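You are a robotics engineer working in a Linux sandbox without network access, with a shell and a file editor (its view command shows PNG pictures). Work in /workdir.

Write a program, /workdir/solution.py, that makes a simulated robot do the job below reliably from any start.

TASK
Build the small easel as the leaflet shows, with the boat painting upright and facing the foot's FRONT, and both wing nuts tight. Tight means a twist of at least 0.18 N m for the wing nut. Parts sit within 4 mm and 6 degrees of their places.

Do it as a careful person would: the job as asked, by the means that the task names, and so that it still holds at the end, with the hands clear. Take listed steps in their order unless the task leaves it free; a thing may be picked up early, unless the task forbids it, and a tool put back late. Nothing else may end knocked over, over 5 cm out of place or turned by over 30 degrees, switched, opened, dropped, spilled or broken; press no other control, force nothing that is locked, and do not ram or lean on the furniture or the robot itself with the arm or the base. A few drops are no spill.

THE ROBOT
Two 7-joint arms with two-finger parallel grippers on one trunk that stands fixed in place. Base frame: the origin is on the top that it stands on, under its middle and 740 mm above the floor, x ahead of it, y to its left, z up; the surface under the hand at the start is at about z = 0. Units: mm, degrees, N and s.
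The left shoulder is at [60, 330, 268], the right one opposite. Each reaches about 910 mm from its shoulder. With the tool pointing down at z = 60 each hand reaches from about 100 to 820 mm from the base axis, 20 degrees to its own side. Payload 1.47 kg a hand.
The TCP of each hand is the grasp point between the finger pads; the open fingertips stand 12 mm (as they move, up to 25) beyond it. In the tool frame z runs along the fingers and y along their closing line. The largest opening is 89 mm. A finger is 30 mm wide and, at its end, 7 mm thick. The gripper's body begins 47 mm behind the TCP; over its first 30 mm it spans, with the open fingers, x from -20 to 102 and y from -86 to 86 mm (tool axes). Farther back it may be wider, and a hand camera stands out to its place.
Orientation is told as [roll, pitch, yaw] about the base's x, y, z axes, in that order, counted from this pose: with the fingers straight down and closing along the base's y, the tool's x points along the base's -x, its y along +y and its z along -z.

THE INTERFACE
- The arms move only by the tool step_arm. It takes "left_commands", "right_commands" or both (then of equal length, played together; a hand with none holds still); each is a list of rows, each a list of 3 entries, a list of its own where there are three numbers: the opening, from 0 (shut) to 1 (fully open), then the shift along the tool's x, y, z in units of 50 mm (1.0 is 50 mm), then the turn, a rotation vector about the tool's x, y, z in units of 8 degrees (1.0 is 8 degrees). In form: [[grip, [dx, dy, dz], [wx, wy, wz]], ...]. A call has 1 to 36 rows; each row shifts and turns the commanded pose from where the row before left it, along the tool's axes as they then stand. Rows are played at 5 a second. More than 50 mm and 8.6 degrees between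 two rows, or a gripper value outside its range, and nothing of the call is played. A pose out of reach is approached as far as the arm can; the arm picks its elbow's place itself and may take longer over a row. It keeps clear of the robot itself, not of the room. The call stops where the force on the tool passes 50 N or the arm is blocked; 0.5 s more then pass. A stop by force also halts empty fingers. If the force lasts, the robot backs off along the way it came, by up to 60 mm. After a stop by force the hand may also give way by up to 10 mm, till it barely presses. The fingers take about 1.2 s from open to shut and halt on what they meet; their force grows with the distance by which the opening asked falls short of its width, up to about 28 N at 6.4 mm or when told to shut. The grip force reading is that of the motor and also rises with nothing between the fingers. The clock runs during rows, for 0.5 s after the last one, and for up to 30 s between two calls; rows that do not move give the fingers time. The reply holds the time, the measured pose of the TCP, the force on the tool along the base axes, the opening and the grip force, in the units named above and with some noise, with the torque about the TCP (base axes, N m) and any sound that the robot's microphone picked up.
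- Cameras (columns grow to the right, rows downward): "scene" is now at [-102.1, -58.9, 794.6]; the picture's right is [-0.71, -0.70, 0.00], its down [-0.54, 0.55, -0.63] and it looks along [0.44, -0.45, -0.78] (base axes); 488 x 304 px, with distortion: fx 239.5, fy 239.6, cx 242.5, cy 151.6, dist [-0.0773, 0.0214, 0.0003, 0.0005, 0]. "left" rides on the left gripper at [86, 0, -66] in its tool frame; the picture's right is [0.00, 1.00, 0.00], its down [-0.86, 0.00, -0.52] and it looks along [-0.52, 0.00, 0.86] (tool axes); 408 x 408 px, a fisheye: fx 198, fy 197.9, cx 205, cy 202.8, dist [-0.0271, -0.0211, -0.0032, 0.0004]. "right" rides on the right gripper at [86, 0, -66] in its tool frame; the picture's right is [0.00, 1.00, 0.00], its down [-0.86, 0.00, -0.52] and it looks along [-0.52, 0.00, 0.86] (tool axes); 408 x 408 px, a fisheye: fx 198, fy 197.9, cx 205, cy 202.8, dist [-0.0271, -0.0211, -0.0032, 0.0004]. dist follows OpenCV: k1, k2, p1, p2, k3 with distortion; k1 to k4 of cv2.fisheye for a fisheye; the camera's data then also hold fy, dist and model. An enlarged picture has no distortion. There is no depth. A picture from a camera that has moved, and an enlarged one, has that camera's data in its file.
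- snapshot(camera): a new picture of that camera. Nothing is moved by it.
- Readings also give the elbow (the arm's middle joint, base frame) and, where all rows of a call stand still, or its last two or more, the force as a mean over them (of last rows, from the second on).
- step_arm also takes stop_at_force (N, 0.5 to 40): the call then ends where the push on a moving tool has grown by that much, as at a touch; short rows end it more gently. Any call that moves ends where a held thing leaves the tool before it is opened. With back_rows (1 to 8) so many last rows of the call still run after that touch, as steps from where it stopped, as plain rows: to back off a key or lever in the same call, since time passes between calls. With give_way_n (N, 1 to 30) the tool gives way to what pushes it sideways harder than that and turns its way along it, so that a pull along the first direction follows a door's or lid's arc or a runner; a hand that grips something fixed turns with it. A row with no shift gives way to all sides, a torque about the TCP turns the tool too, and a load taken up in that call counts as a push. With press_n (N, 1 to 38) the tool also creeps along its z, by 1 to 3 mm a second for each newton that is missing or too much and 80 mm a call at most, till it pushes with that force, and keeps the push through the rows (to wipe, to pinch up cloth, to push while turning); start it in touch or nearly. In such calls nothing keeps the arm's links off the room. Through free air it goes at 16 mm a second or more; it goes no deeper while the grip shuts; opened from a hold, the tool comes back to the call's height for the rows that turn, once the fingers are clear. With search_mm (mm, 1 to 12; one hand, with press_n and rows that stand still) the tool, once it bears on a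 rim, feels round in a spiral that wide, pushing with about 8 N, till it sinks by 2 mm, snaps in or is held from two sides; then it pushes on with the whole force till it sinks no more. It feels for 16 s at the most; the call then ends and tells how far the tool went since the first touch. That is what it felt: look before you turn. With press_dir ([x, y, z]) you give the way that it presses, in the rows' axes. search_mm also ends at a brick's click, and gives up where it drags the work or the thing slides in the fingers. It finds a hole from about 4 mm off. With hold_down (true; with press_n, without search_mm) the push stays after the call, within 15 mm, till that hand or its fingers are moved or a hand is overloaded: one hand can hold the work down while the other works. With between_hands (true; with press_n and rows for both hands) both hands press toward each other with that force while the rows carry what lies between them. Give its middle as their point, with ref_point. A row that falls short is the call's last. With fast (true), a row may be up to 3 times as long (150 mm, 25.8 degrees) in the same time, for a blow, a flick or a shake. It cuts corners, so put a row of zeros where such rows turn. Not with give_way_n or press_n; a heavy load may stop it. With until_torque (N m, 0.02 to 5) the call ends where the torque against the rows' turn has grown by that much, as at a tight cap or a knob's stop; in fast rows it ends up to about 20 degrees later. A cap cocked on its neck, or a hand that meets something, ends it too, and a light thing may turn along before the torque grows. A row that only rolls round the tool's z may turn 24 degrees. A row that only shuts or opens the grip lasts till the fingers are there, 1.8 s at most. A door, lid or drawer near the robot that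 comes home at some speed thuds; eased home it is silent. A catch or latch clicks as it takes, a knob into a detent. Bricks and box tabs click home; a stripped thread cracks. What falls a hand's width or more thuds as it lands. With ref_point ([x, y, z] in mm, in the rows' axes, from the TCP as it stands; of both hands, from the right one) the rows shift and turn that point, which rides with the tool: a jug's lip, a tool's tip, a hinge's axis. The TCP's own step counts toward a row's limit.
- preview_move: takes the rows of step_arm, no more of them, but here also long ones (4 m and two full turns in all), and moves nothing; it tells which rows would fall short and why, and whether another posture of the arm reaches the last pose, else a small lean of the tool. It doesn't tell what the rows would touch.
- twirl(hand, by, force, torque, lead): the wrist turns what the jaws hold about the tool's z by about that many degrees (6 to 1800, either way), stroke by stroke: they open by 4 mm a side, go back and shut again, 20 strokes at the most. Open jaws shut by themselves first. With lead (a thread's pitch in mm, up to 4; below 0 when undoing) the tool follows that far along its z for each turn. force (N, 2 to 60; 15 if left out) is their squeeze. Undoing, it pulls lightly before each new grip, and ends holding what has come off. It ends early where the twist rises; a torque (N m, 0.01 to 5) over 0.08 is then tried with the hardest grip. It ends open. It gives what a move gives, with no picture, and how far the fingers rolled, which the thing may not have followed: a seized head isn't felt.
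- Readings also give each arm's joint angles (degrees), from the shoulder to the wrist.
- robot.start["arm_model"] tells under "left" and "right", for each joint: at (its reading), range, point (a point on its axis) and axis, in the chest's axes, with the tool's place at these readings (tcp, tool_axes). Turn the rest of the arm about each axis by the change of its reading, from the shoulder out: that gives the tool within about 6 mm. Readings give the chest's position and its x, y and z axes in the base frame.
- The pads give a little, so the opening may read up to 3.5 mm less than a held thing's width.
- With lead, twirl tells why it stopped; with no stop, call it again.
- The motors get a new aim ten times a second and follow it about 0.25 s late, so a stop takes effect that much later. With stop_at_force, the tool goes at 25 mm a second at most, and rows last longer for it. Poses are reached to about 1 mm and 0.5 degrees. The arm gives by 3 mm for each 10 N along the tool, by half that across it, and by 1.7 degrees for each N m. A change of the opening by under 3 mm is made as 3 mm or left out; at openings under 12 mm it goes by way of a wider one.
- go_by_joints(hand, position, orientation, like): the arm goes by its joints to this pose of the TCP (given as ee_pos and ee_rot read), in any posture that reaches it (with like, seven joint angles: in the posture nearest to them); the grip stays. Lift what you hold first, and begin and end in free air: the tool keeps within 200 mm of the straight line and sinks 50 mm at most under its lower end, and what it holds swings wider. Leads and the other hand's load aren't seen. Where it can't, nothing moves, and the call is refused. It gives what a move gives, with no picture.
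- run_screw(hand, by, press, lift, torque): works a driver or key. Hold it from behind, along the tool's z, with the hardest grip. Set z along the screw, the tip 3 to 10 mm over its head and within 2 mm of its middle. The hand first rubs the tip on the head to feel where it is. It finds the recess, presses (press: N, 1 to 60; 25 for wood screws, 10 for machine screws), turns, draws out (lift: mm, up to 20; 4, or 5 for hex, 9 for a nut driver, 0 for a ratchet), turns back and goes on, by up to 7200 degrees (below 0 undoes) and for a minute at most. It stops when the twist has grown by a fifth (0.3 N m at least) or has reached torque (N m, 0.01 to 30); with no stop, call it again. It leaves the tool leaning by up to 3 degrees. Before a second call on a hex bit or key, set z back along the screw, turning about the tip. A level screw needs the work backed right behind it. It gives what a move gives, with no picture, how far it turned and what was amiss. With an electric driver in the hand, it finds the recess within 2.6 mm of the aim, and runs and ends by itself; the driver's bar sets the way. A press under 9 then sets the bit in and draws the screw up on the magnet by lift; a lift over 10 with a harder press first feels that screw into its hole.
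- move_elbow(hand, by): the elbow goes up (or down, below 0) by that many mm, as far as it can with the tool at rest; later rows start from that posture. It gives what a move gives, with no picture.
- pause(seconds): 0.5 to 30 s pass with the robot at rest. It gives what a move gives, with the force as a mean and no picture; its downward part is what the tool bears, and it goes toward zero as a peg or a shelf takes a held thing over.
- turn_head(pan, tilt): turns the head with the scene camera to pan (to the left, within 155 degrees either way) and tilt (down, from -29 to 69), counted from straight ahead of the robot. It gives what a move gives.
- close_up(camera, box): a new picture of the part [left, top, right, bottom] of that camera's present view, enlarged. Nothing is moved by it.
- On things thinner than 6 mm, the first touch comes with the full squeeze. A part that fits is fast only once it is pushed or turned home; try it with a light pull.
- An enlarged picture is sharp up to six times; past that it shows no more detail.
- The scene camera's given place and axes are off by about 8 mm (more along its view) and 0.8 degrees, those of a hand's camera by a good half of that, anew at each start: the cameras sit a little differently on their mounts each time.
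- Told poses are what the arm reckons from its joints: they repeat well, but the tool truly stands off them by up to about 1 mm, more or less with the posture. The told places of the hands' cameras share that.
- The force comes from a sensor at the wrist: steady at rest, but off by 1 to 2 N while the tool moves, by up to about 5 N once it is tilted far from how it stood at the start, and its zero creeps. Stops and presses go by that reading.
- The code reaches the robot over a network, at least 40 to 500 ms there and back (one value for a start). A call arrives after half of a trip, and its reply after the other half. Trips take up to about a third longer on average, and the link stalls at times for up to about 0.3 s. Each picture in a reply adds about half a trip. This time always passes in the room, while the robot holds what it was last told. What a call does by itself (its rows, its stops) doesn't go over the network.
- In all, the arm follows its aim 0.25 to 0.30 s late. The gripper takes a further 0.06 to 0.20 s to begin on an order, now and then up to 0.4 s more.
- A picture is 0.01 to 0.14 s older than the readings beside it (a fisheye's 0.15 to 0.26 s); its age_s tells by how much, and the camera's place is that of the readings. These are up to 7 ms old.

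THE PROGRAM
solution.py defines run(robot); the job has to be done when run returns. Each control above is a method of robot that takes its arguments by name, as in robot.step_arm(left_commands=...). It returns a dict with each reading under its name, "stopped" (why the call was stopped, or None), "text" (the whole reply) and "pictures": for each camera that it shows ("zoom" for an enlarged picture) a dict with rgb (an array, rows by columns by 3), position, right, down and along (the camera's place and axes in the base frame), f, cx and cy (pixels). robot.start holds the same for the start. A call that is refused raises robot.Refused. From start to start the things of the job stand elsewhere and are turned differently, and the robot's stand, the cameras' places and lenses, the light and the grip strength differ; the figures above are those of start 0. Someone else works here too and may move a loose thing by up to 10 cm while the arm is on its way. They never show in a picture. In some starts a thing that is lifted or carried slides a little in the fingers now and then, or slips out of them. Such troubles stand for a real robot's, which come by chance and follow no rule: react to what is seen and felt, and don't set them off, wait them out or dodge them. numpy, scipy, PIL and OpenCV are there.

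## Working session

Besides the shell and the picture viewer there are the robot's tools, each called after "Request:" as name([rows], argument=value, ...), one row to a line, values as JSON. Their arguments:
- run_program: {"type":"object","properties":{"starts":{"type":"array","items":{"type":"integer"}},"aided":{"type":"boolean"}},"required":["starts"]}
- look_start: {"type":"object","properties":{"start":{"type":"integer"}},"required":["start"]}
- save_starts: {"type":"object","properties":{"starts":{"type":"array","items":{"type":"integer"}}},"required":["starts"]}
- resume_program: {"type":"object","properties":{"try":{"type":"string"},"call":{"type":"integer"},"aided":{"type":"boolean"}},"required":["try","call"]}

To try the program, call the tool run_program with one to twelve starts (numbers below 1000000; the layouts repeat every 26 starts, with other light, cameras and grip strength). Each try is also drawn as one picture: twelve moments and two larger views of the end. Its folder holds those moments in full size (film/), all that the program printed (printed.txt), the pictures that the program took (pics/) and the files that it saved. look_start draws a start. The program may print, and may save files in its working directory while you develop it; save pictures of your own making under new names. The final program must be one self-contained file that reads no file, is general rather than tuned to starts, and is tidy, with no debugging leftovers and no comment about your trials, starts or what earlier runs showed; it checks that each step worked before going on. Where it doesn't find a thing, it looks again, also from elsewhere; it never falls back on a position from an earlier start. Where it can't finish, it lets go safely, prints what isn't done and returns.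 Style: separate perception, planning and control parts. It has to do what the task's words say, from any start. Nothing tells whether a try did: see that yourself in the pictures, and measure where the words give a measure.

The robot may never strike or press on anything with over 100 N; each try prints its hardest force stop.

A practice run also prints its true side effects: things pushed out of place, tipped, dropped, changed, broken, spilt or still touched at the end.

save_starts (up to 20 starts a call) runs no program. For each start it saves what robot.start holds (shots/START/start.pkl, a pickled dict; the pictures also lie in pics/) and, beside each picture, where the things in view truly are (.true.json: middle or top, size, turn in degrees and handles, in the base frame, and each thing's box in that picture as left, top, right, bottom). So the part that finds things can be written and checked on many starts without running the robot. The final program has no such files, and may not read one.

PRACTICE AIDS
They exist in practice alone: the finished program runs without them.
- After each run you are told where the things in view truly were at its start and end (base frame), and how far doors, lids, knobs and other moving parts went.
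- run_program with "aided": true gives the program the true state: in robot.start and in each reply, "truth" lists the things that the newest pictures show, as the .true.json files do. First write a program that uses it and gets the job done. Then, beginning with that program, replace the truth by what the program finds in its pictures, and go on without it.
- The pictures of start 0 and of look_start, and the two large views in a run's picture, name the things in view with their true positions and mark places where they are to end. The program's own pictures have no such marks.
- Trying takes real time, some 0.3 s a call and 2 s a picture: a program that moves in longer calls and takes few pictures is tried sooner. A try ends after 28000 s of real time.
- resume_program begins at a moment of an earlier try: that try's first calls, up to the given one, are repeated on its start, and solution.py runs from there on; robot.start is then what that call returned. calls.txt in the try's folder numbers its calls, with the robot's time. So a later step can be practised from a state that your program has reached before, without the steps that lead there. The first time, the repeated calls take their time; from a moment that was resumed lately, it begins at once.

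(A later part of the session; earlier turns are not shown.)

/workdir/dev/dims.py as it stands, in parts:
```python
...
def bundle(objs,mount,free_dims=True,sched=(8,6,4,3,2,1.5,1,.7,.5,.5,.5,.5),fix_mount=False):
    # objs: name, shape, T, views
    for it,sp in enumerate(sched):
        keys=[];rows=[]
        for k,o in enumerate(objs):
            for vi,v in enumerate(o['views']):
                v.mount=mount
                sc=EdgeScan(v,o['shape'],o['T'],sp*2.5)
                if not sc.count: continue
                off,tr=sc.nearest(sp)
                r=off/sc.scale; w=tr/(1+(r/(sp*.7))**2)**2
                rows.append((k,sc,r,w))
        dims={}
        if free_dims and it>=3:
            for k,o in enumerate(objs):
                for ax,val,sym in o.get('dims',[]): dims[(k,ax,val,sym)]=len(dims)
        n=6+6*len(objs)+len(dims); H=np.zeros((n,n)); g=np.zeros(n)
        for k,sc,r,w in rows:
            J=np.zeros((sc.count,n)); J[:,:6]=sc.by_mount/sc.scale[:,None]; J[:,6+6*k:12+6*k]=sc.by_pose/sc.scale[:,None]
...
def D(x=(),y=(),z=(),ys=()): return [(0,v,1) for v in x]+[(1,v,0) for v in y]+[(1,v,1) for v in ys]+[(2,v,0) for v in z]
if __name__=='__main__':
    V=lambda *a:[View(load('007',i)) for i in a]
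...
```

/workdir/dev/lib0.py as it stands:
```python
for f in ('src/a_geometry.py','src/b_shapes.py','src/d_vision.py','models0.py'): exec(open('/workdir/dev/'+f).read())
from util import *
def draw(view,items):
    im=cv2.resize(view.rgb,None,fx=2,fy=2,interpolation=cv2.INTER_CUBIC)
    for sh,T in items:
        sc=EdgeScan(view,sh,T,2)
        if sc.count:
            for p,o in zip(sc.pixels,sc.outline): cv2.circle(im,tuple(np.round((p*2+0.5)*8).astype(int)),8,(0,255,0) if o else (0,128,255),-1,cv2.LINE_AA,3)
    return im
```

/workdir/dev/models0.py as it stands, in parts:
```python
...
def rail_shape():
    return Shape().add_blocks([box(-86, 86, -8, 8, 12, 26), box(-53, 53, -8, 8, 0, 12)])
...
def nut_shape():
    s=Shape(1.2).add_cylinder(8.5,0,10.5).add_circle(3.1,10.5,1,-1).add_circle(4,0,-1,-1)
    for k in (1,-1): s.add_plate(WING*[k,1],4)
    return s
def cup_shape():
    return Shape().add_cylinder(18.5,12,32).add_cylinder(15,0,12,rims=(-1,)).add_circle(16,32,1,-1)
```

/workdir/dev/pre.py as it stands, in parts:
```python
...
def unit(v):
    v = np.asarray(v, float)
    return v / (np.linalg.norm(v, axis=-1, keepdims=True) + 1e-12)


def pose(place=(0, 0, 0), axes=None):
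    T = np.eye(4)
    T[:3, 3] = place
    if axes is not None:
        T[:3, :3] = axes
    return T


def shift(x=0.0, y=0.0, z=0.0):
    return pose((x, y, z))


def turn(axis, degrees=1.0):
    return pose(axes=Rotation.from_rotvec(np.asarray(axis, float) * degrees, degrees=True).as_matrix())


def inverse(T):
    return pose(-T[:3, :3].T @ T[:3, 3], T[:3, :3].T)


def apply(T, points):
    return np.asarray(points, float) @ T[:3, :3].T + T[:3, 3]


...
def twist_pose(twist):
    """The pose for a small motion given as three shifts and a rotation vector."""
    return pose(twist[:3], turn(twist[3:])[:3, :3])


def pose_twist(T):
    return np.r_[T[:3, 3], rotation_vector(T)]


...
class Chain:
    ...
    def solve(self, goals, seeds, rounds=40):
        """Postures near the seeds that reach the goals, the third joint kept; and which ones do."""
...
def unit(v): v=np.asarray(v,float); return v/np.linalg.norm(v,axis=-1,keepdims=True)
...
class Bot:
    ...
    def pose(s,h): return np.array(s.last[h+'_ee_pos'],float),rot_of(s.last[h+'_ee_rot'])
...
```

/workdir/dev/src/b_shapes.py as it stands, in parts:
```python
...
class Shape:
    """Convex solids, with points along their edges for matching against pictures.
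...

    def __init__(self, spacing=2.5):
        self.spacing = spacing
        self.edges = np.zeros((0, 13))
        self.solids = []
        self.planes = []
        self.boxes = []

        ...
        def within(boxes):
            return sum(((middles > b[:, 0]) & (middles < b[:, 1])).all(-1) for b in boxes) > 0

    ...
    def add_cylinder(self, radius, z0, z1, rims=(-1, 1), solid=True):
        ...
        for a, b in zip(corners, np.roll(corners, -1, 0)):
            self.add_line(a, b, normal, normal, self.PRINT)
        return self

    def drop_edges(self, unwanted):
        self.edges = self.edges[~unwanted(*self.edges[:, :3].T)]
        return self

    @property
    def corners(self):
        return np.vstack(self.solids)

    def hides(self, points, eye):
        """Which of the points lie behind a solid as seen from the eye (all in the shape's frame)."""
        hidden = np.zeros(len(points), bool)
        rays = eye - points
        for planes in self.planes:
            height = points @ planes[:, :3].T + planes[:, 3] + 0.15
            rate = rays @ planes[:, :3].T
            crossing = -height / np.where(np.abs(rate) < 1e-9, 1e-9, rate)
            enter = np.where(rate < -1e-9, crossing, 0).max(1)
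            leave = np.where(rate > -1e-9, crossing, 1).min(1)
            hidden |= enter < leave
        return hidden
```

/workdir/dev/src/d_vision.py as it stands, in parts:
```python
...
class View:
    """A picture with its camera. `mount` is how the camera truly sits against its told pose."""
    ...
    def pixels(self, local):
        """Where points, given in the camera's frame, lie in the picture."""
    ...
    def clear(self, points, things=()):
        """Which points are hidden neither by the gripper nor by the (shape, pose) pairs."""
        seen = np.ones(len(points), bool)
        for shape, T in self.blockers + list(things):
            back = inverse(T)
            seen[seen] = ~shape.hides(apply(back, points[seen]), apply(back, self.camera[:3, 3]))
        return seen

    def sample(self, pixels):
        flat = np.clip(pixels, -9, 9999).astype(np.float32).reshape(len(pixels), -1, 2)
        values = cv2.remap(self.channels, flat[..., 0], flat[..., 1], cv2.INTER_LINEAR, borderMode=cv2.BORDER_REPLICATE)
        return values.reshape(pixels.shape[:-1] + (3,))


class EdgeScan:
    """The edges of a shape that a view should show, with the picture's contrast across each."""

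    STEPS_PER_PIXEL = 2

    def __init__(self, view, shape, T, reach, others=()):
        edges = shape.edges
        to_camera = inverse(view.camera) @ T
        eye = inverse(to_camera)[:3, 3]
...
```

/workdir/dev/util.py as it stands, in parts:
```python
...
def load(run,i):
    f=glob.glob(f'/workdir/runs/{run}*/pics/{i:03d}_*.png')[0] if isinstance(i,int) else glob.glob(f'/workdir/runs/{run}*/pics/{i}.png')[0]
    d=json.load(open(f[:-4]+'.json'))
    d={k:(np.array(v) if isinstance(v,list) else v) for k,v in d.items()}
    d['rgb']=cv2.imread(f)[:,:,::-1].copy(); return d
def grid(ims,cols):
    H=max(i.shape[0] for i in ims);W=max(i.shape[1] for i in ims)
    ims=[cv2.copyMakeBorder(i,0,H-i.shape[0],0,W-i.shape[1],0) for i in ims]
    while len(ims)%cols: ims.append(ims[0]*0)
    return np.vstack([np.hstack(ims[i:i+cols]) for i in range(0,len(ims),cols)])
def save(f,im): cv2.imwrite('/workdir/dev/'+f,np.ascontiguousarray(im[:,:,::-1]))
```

View /workdir/dev/m.png

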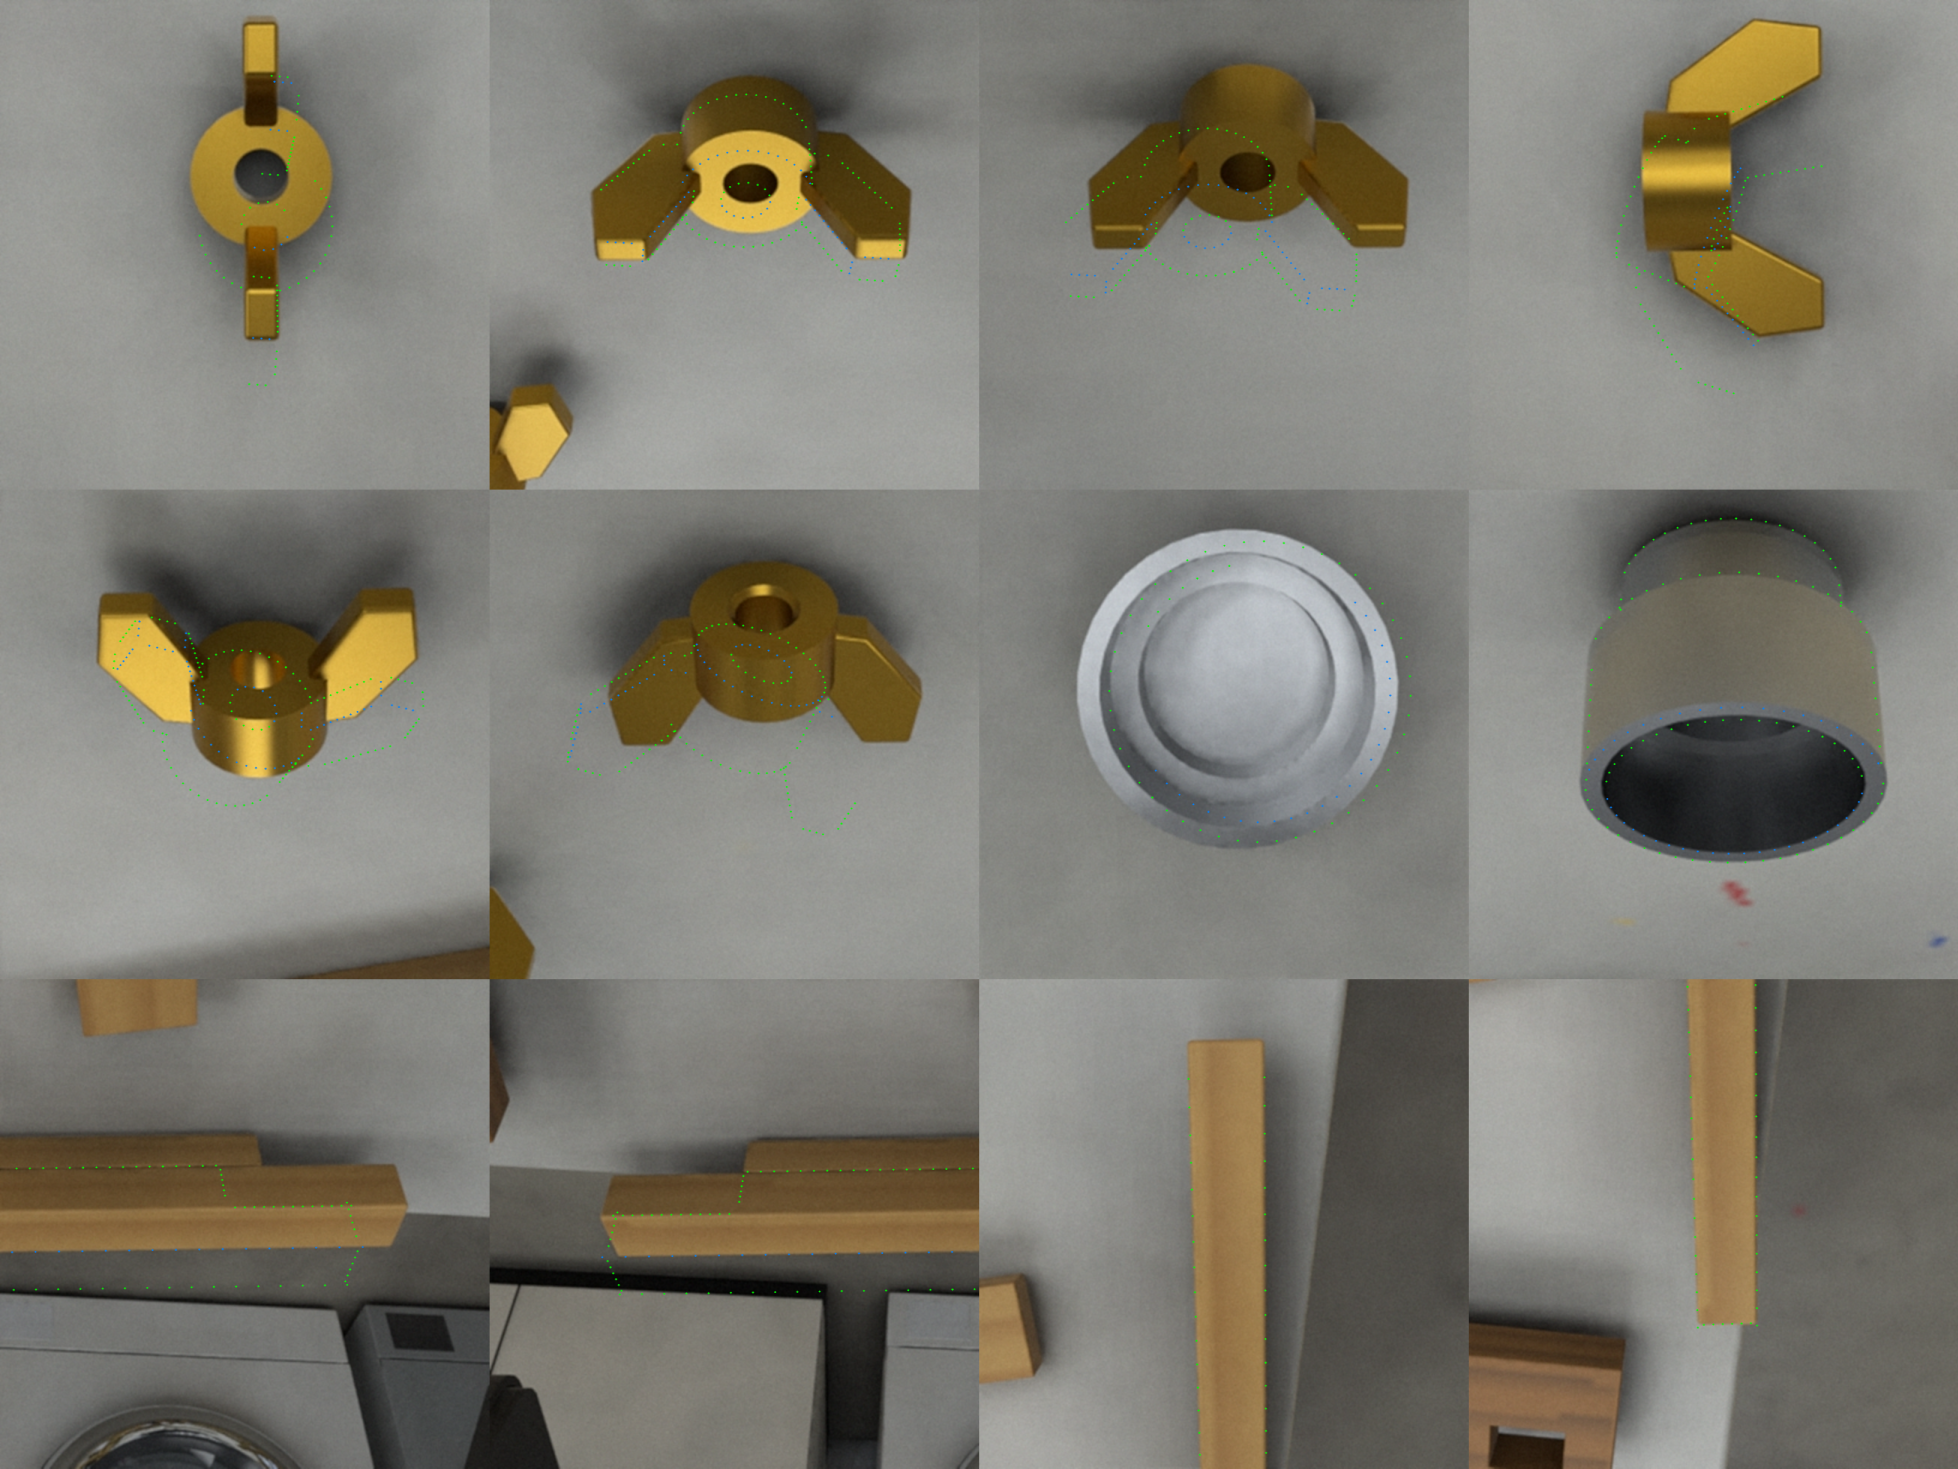

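```bash
cd /workdir/dev; python3 - <<'E'
s=open('src/d_vision.py').read()
i=s.index('class EdgeScan')
s=s[:i]+'''def warmth(channels):
    """From 0 to 1, how much a colour is that of wood or brass and not that of the grey table."""
    return np.clip((channels[..., 1] - 0.24) / 0.24, 0, 1)


class EdgeScan:
    """The edges of a shape that a view should show, with the picture's contrast across each."""

    STEPS = 2

    def __init__(self, view, shape, T, pivot, reach, others=()):
        edges = shape.edges
        to_camera = inverse(view.camera) @ T
        eye = inverse(to_camera)[:3, 3]
        sight = unit(eye - edges[:, :3])
        first, second = np.sum(edges[:, 6:9] * sight, 1), np.sum(edges[:, 9:12] * sight, 1)
        kind = edges[:, 12]
        outline = (first * second < 0) & (kind != Shape.GROOVE)
        keep = np.where(outline, (np.maximum(first, second) > 0.06) | (kind == Shape.ROUND),
                        (np.minimum(first, second) > 0) & (kind != Shape.ROUND))
        keep &= np.abs(np.sum(edges[:, 3:6] * sight, 1)) < 0.97
        local = apply(to_camera, edges[:, :3])
        keep &= (local[:, 2] > 5) & view.within(view.pixels(local))
        keep[keep] = ~shape.hides(edges[keep, :3], eye)
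        keep[keep] = view.clear(apply(T, edges[keep, :3]), others)
        self.view, self.count = view, int(keep.sum())
        if not self.count:
            return
        edges, local, self.outline = edges[keep], local[keep], outline[keep]
        self.points, self.pixels = edges[:, :3], view.pixels(local)
        slope = np.stack([view.pixels(local + 0.01 * axis) - self.pixels for axis in np.eye(3)], -1) / 0.01
        along = unit(np.einsum('nij,nj->ni', slope, edges[:, 3:6] @ to_camera[:3, :3].T))
        normals = np.c_[-along[:, 1], along[:, 0]]
        across = np.einsum('ni,nij->nj', normals, slope)
        outward = np.sum(across * ((edges[:, 6:9] + edges[:, 9:12]) @ to_camera[:3, :3].T), 1)
        flip = np.where(outward < 0, -1.0, 1.0)[:, None]
        self.normals, self.scale = normals * flip, np.linalg.norm(across, axis=1)
        across = unit(across * flip) @ (inverse(pivot) @ view.camera)[:3, :3].T
        self.jacobian = np.c_[across, np.radians(np.cross(apply(inverse(pivot) @ T, self.points), across))]
        self._read(along, int(np.clip(np.ceil(reach * np.median(self.scale)), 3, 70)))
        if shape.warm:
            painted = (edges[:, 12] == Shape.PRINT)[:, None]
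            sides = np.where(self.outline[:, None], self.inner, np.minimum(self.inner, self.outer))
            self.contrast *= np.where(painted, 1, 0.15 + 0.85 * sides)

    def _read(self, along, half):
        k = self.STEPS
        offsets = np.arange(-(half + 2) * k, (half + 2) * k + 1) / k
        lines = self.pixels[:, None] + offsets[:, None] * self.normals[:, None]
        profile = sum(self.view.sample(lines + side * along[:, None]) for side in (-1.5, 0, 1.5)) / 3
        self.offsets = offsets[2 * k:-2 * k]
        self.inner, self.outer = warmth(profile[:, :-4 * k]), warmth(profile[:, 4 * k:])
        change = profile[:, 3 * k:-k] - profile[:, k:-3 * k]
        self.contrast = np.linalg.norm(change, axis=2) * self.view.within(lines[:, 2 * k:-2 * k], 1)

    def votes(self, twists, blur):
        """How well the picture bears out each small motion of the shape."""
        merit = np.clip((self.contrast - 0.02) / 0.16, 0, 1)
        merit += 0.7 * self.outline[:, None] * np.clip(self.inner - self.outer, 0, 1)
        width = max(blur * np.median(self.scale) * self.STEPS, 1)
        merit = cv2.dilate(merit.astype(np.float32), np.ones((1, int(width) | 1), np.uint8))
        merit = cv2.GaussianBlur(merit, (int(4 * width) | 1, 1), 0.7 * width)
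        merit[:, [0, -1]] = 0
        moved = (twists @ (self.jacobian * self.scale[:, None] * self.STEPS).T).round().astype(int)
        columns = np.clip(moved + merit.shape[1] // 2, 0, merit.shape[1] - 1)
        return merit[np.arange(self.count), columns].sum(1)

    def nearest(self, spread):
        """For each point the likeliest edge: how many mm off it lies, and how far to trust it."""
        c = self.contrast
        peak = np.zeros_like(c, bool)
        peak[:, 1:-1] = (c[:, 1:-1] >= c[:, :-2]) & (c[:, 1:-1] > c[:, 2:])
        width = np.maximum(spread * self.scale, 1.2)[:, None]
        merit = peak * np.clip(c - 0.02, 0, 0.25) * np.exp(-0.5 * (self.offsets / width) ** 2)
        best = np.clip(merit.argmax(1), 1, c.shape[1] - 2)
        before, at, after = (c[np.arange(self.count), best + d] for d in (-1, 0, 1))
        fine = np.clip(0.5 * (before - after) / np.minimum(before - 2 * at + after, -1e-9), -1, 1)
        trust = np.clip((at - 0.025) / 0.07, 0, 1) * (merit.max(1) > 1e-4)
        return (self.offsets[best] + fine / self.STEPS) / self.scale, trust


@dataclass
class Fit:
    """A fitted pose; `support` is the share of the outline in view that the pictures bear out."""

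    pose: np.ndarray
    support: float = 0.0
    points: int = 0
    information: np.ndarray = None


def fit_shape(shape, guess, views, spread, pivot=None, others=()):
    """Fit a shape's pose to the views.

    `spread` tells how far off the guess may be: three shifts and three turns in the axes of
    `pivot`, which is by default the shape's middle with the base's axes.
    """
    pivot = pose(apply(guess, shape.middle)) if pivot is None else pivot
    spread = np.asarray(spread, float)
    size = np.linalg.norm(apply(inverse(pivot) @ guess, shape.corners), axis=1).max()
    sway = np.hypot(spread[:3].max(), np.radians(spread[3:].max()) * size * 0.7)
    twist = np.zeros(6)
    chance = np.random.default_rng(0)

    def scans(reach):
        moved = pivot @ twist_pose(twist)
        found = [EdgeScan(view, shape, moved @ inverse(pivot) @ guess, pose(moved[:3, 3], pivot[:3, :3]), reach, others)
                 for view in views]
        return [scan for scan in found if scan.count]

    share = 1.0
    while sway * share > 0.5:
        trials = chance.normal(size=(700, 6)) * spread * share
        trials[0] = 0
        found = scans(3 * sway * share)
        if not found:
            return Fit(guess)
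        votes = sum(scan.votes(trials, 0.22 * sway * share) for scan in found) / sum(scan.count for scan in found)
        twist += trials[np.argmax(votes - 0.003 * np.sum(((twist + trials) / spread) ** 2, 1))]
        share *= 0.45
    for width in (1.2, 0.8, 0.6, 0.45, 0.45):
        found = scans(2.5 * width)
        if not found:
            return Fit(guess)
        misses, trust = np.concatenate([scan.nearest(width) for scan in found], 1)
        scale = np.concatenate([scan.scale for scan in found])
        jacobian = np.concatenate([scan.jacobian for scan in found])
        noise = np.hypot(0.5, 0.9 / scale)
        weight = trust / (1 + (misses / np.maximum(width, 0.8 / scale)) ** 2) ** 2 / noise ** 2
        information = jacobian.T @ (jacobian * weight[:, None])
        twist += np.linalg.solve(information + np.diag(spread ** -2), jacobian.T @ (weight * misses) - twist / spread ** 2)
    outline = np.concatenate([scan.outline for scan in found])
    agrees = (np.abs(misses) < np.maximum(0.7, 1.2 / scale)) & (trust > 0.2)
    return Fit(pivot @ twist_pose(twist) @ inverse(pivot) @ guess,
               float(agrees[outline].sum() / max(outline.sum(), 12)), int(agrees.sum()), information)
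'''
open('src/d_vision.py','w').write(s)
s=open('src/b_shapes.py').read()
s=s.replace('''    def __init__(self, spacing=2.5):
        self.spacing = spacing
''','''    def __init__(self, spacing=2.5, warm=True):
        self.spacing, self.warm = spacing, warm
''').replace('''    def hides(''','''    @property
    def middle(self):
        return (self.corners.min(0) + self.corners.max(0)) / 2

    def hides(''')
open('src/b_shapes.py','w').write(s)
s=open('lib0.py').read().replace('EdgeScan(view,sh,T,2)','EdgeScan(view,sh,T,T,2)'); open('lib0.py','w').write(s)
s=open('models0.py').read().replace('Shape().add_cylinder(18.5','Shape(warm=False).add_cylinder(18.5'); open('models0.py','w').write(s)
s=open('dims.py').read()
s=s.replace("sc=EdgeScan(v,o['shape'],o['T'],sp*2.5)","sc=EdgeScan(v,o['shape'],o['T'],o['T'],sp*2.5); sm=EdgeScan(v,o['shape'],o['T'],v.camera,sp*2.5)")
s=s.replace("off,tr=sc.nearest(sp)\n                r=off/sc.scale;","r,tr=sc.nearest(sp); sc.by_mount=-sm.jacobian*sc.scale[:,None]; sc.by_pose=sc.jacobian*sc.scale[:,None]\n               ")
s=s.replace("if __name__","""def premount(objs):
    from scipy.optimize import least_squares
    obs=[]
    for k,o in enumerate(objs):
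        for grp in o['groups']:
            f=fit_shape(o['shape'],o['T'],grp,[5,5,.1,.05,.05,1]); obs.append((k,grp[0],f.pose)); print(o['name'],round(f.support,2),f.points,pose_twist(inverse(o['T'])@f.pose))
    def res(x):
        M=twist_pose(x[:6]); r=[x[:6]/[4,4,4,.4,.4,.4]*.3]
        for k,v,T in obs:
            o=objs[k]; P=o['shape'].corners[::5]; Tn=shift(*x[6+3*k:8+3*k])@o['T']
            Tn=pose(Tn[:3,3],turn(Z,x[8+3*k])[:3,:3]@Tn[:3,:3])
            a=apply(inverse(v.told)@T,P); b=apply(inverse(v.told@M)@Tn,P)
            r.append(((unit(a)-unit(b))*200).ravel()/np.sqrt(len(P)))
        r.append(x[6:]*.3)
        return np.concatenate(r)
    x=least_squares(res,np.zeros(6+3*len(objs))).x; print(x)
    for k,o in enumerate(objs):
        Tn=shift(*x[6+3*k:8+3*k])@o['T']; o['T']=pose(Tn[:3,3],turn(Z,x[8+3*k])[:3,:3]@Tn[:3,:3]); o['views']=sum(o['groups'],[])
    return twist_pose(x[:6])
if __name__""")
open('dims.py','w').write(s)
E
cat > d3.py <<'E'
from dims import *
G=lambda *a:[[View(load('007',i)) for i in np.atleast_1d(g).tolist()] for g in a]
P=lambda x,y,a:shift(x,y)@turn(Z,a)
objs=[dict(name='nut',shape=nut_shape(),T=P(263,156,-145),groups=G(90,93,97),dims=D((),(),(10.5,21),(2,))),
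 dict(name='nut2',shape=nut_shape(),T=P(259,84,-137)@shift(z=8.5)@turn(X,90)@shift(z=-10.5),lock=(1,),groups=G(100,104,107),dims=D((8,11.5,19,18.3,12.6,6.6),(),(10.5,21,3,3.4,13.4),(2,))),
 dict(name='cup',shape=cup_shape(),T=P(146,152,0),lock=(2,3,4,5),groups=G(111,115),dims=D((),(),(12,32))),
 dict(name='rail',shape=rail_shape(),T=P(436,148,-39),groups=G((80,81),(85,86)),dims=D((86,53),(),(12,26),(8,)))]
m=premount(objs)
m=bundle(objs,m,sched=(2,2,1.5,1,1,1,.7,.5,.5,.5,.5))
ims=[draw(v,[(o['shape'],o['T'])]) for o in objs for v in o['views']]
save('m.png',cv2.resize(grid(ims,4),None,fx=.6,fy=.6,interpolation=cv2.INTER_AREA))
E
time python3 d3.py
```

```text
nut 1.0 126 [ 8.29 -1.2  -0.   -0.   -0.    0.19]
nut 0.78 148 [ -1.25 -10.16  -0.03   0.    -0.     0.11]
nut 0.64 133 [ 2.39 11.85 -0.03 -0.    0.    0.09]
nut2 1.0 119 [8.48 0.   1.75 0.   0.74 0.  ]
nut2 0.73 141 [-0.51 -0.03 11.64 -0.   -0.21 -0.  ]
nut2 0.72 147 [  1.88  -0.03 -10.94  -0.     0.82  -0.  ]
cup 0.98 93 [ 1.45  7.49  0.04 -0.   -0.   -0.  ]
cup 0.67 96 [ 5.98  7.48 -0.03 -0.    0.    0.32]
rail 0.46 81 [ -4.39 -11.95  -0.01   0.     0.     0.32]
rail 0.86 62 [-0.03  1.47 -0.   -0.    0.    1.06]
[ 4.31 12.94  3.78  1.82 -2.08 -0.11 -0.04 -0.91  0.05 -0.69 -0.41 -0.04 -1.09 -0.47 -0.05  0.1  -4.16  0.76]
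rms 0.14043742842279422 n 1421 966.0440706690708 mount [-1.57  8.81  2.16  0.29 -0.07  0.38]
nut [ 263.04  155.1    -0.      0.     -0.   -144.76] {'y2': 1.84, 'z10.5': 9.81, 'z21': 20.7}
nut2 [ 265.91   76.12    8.49   39.59 -102.48  -99.32] {'x8': 8.0, 'x11.5': 12.03, 'x19': 18.81, 'x18.3': 18.31, 'x12.6': 12.18, 'x6.6': 6.46, 'y2': 2.07, 'z10.5': 10.15, 'z21': 21.08, 'z3': 3.0, 'z3.4': 3.08, 'z13.4': 13.34}
cup [145.53 151.46   0.    -0.     0.    -0.05] {'z12': 13.77, 'z32': 32.09}
rail [435.73 147.53  -0.     0.    -0.   -38.28] {'x86': 86.43, 'x53': 53.9, 'y8': 8.07, 'z12': 10.96, 'z26': 24.05}
real	0m1.349s
user	0m1.646s
sys	0m0.122s
```

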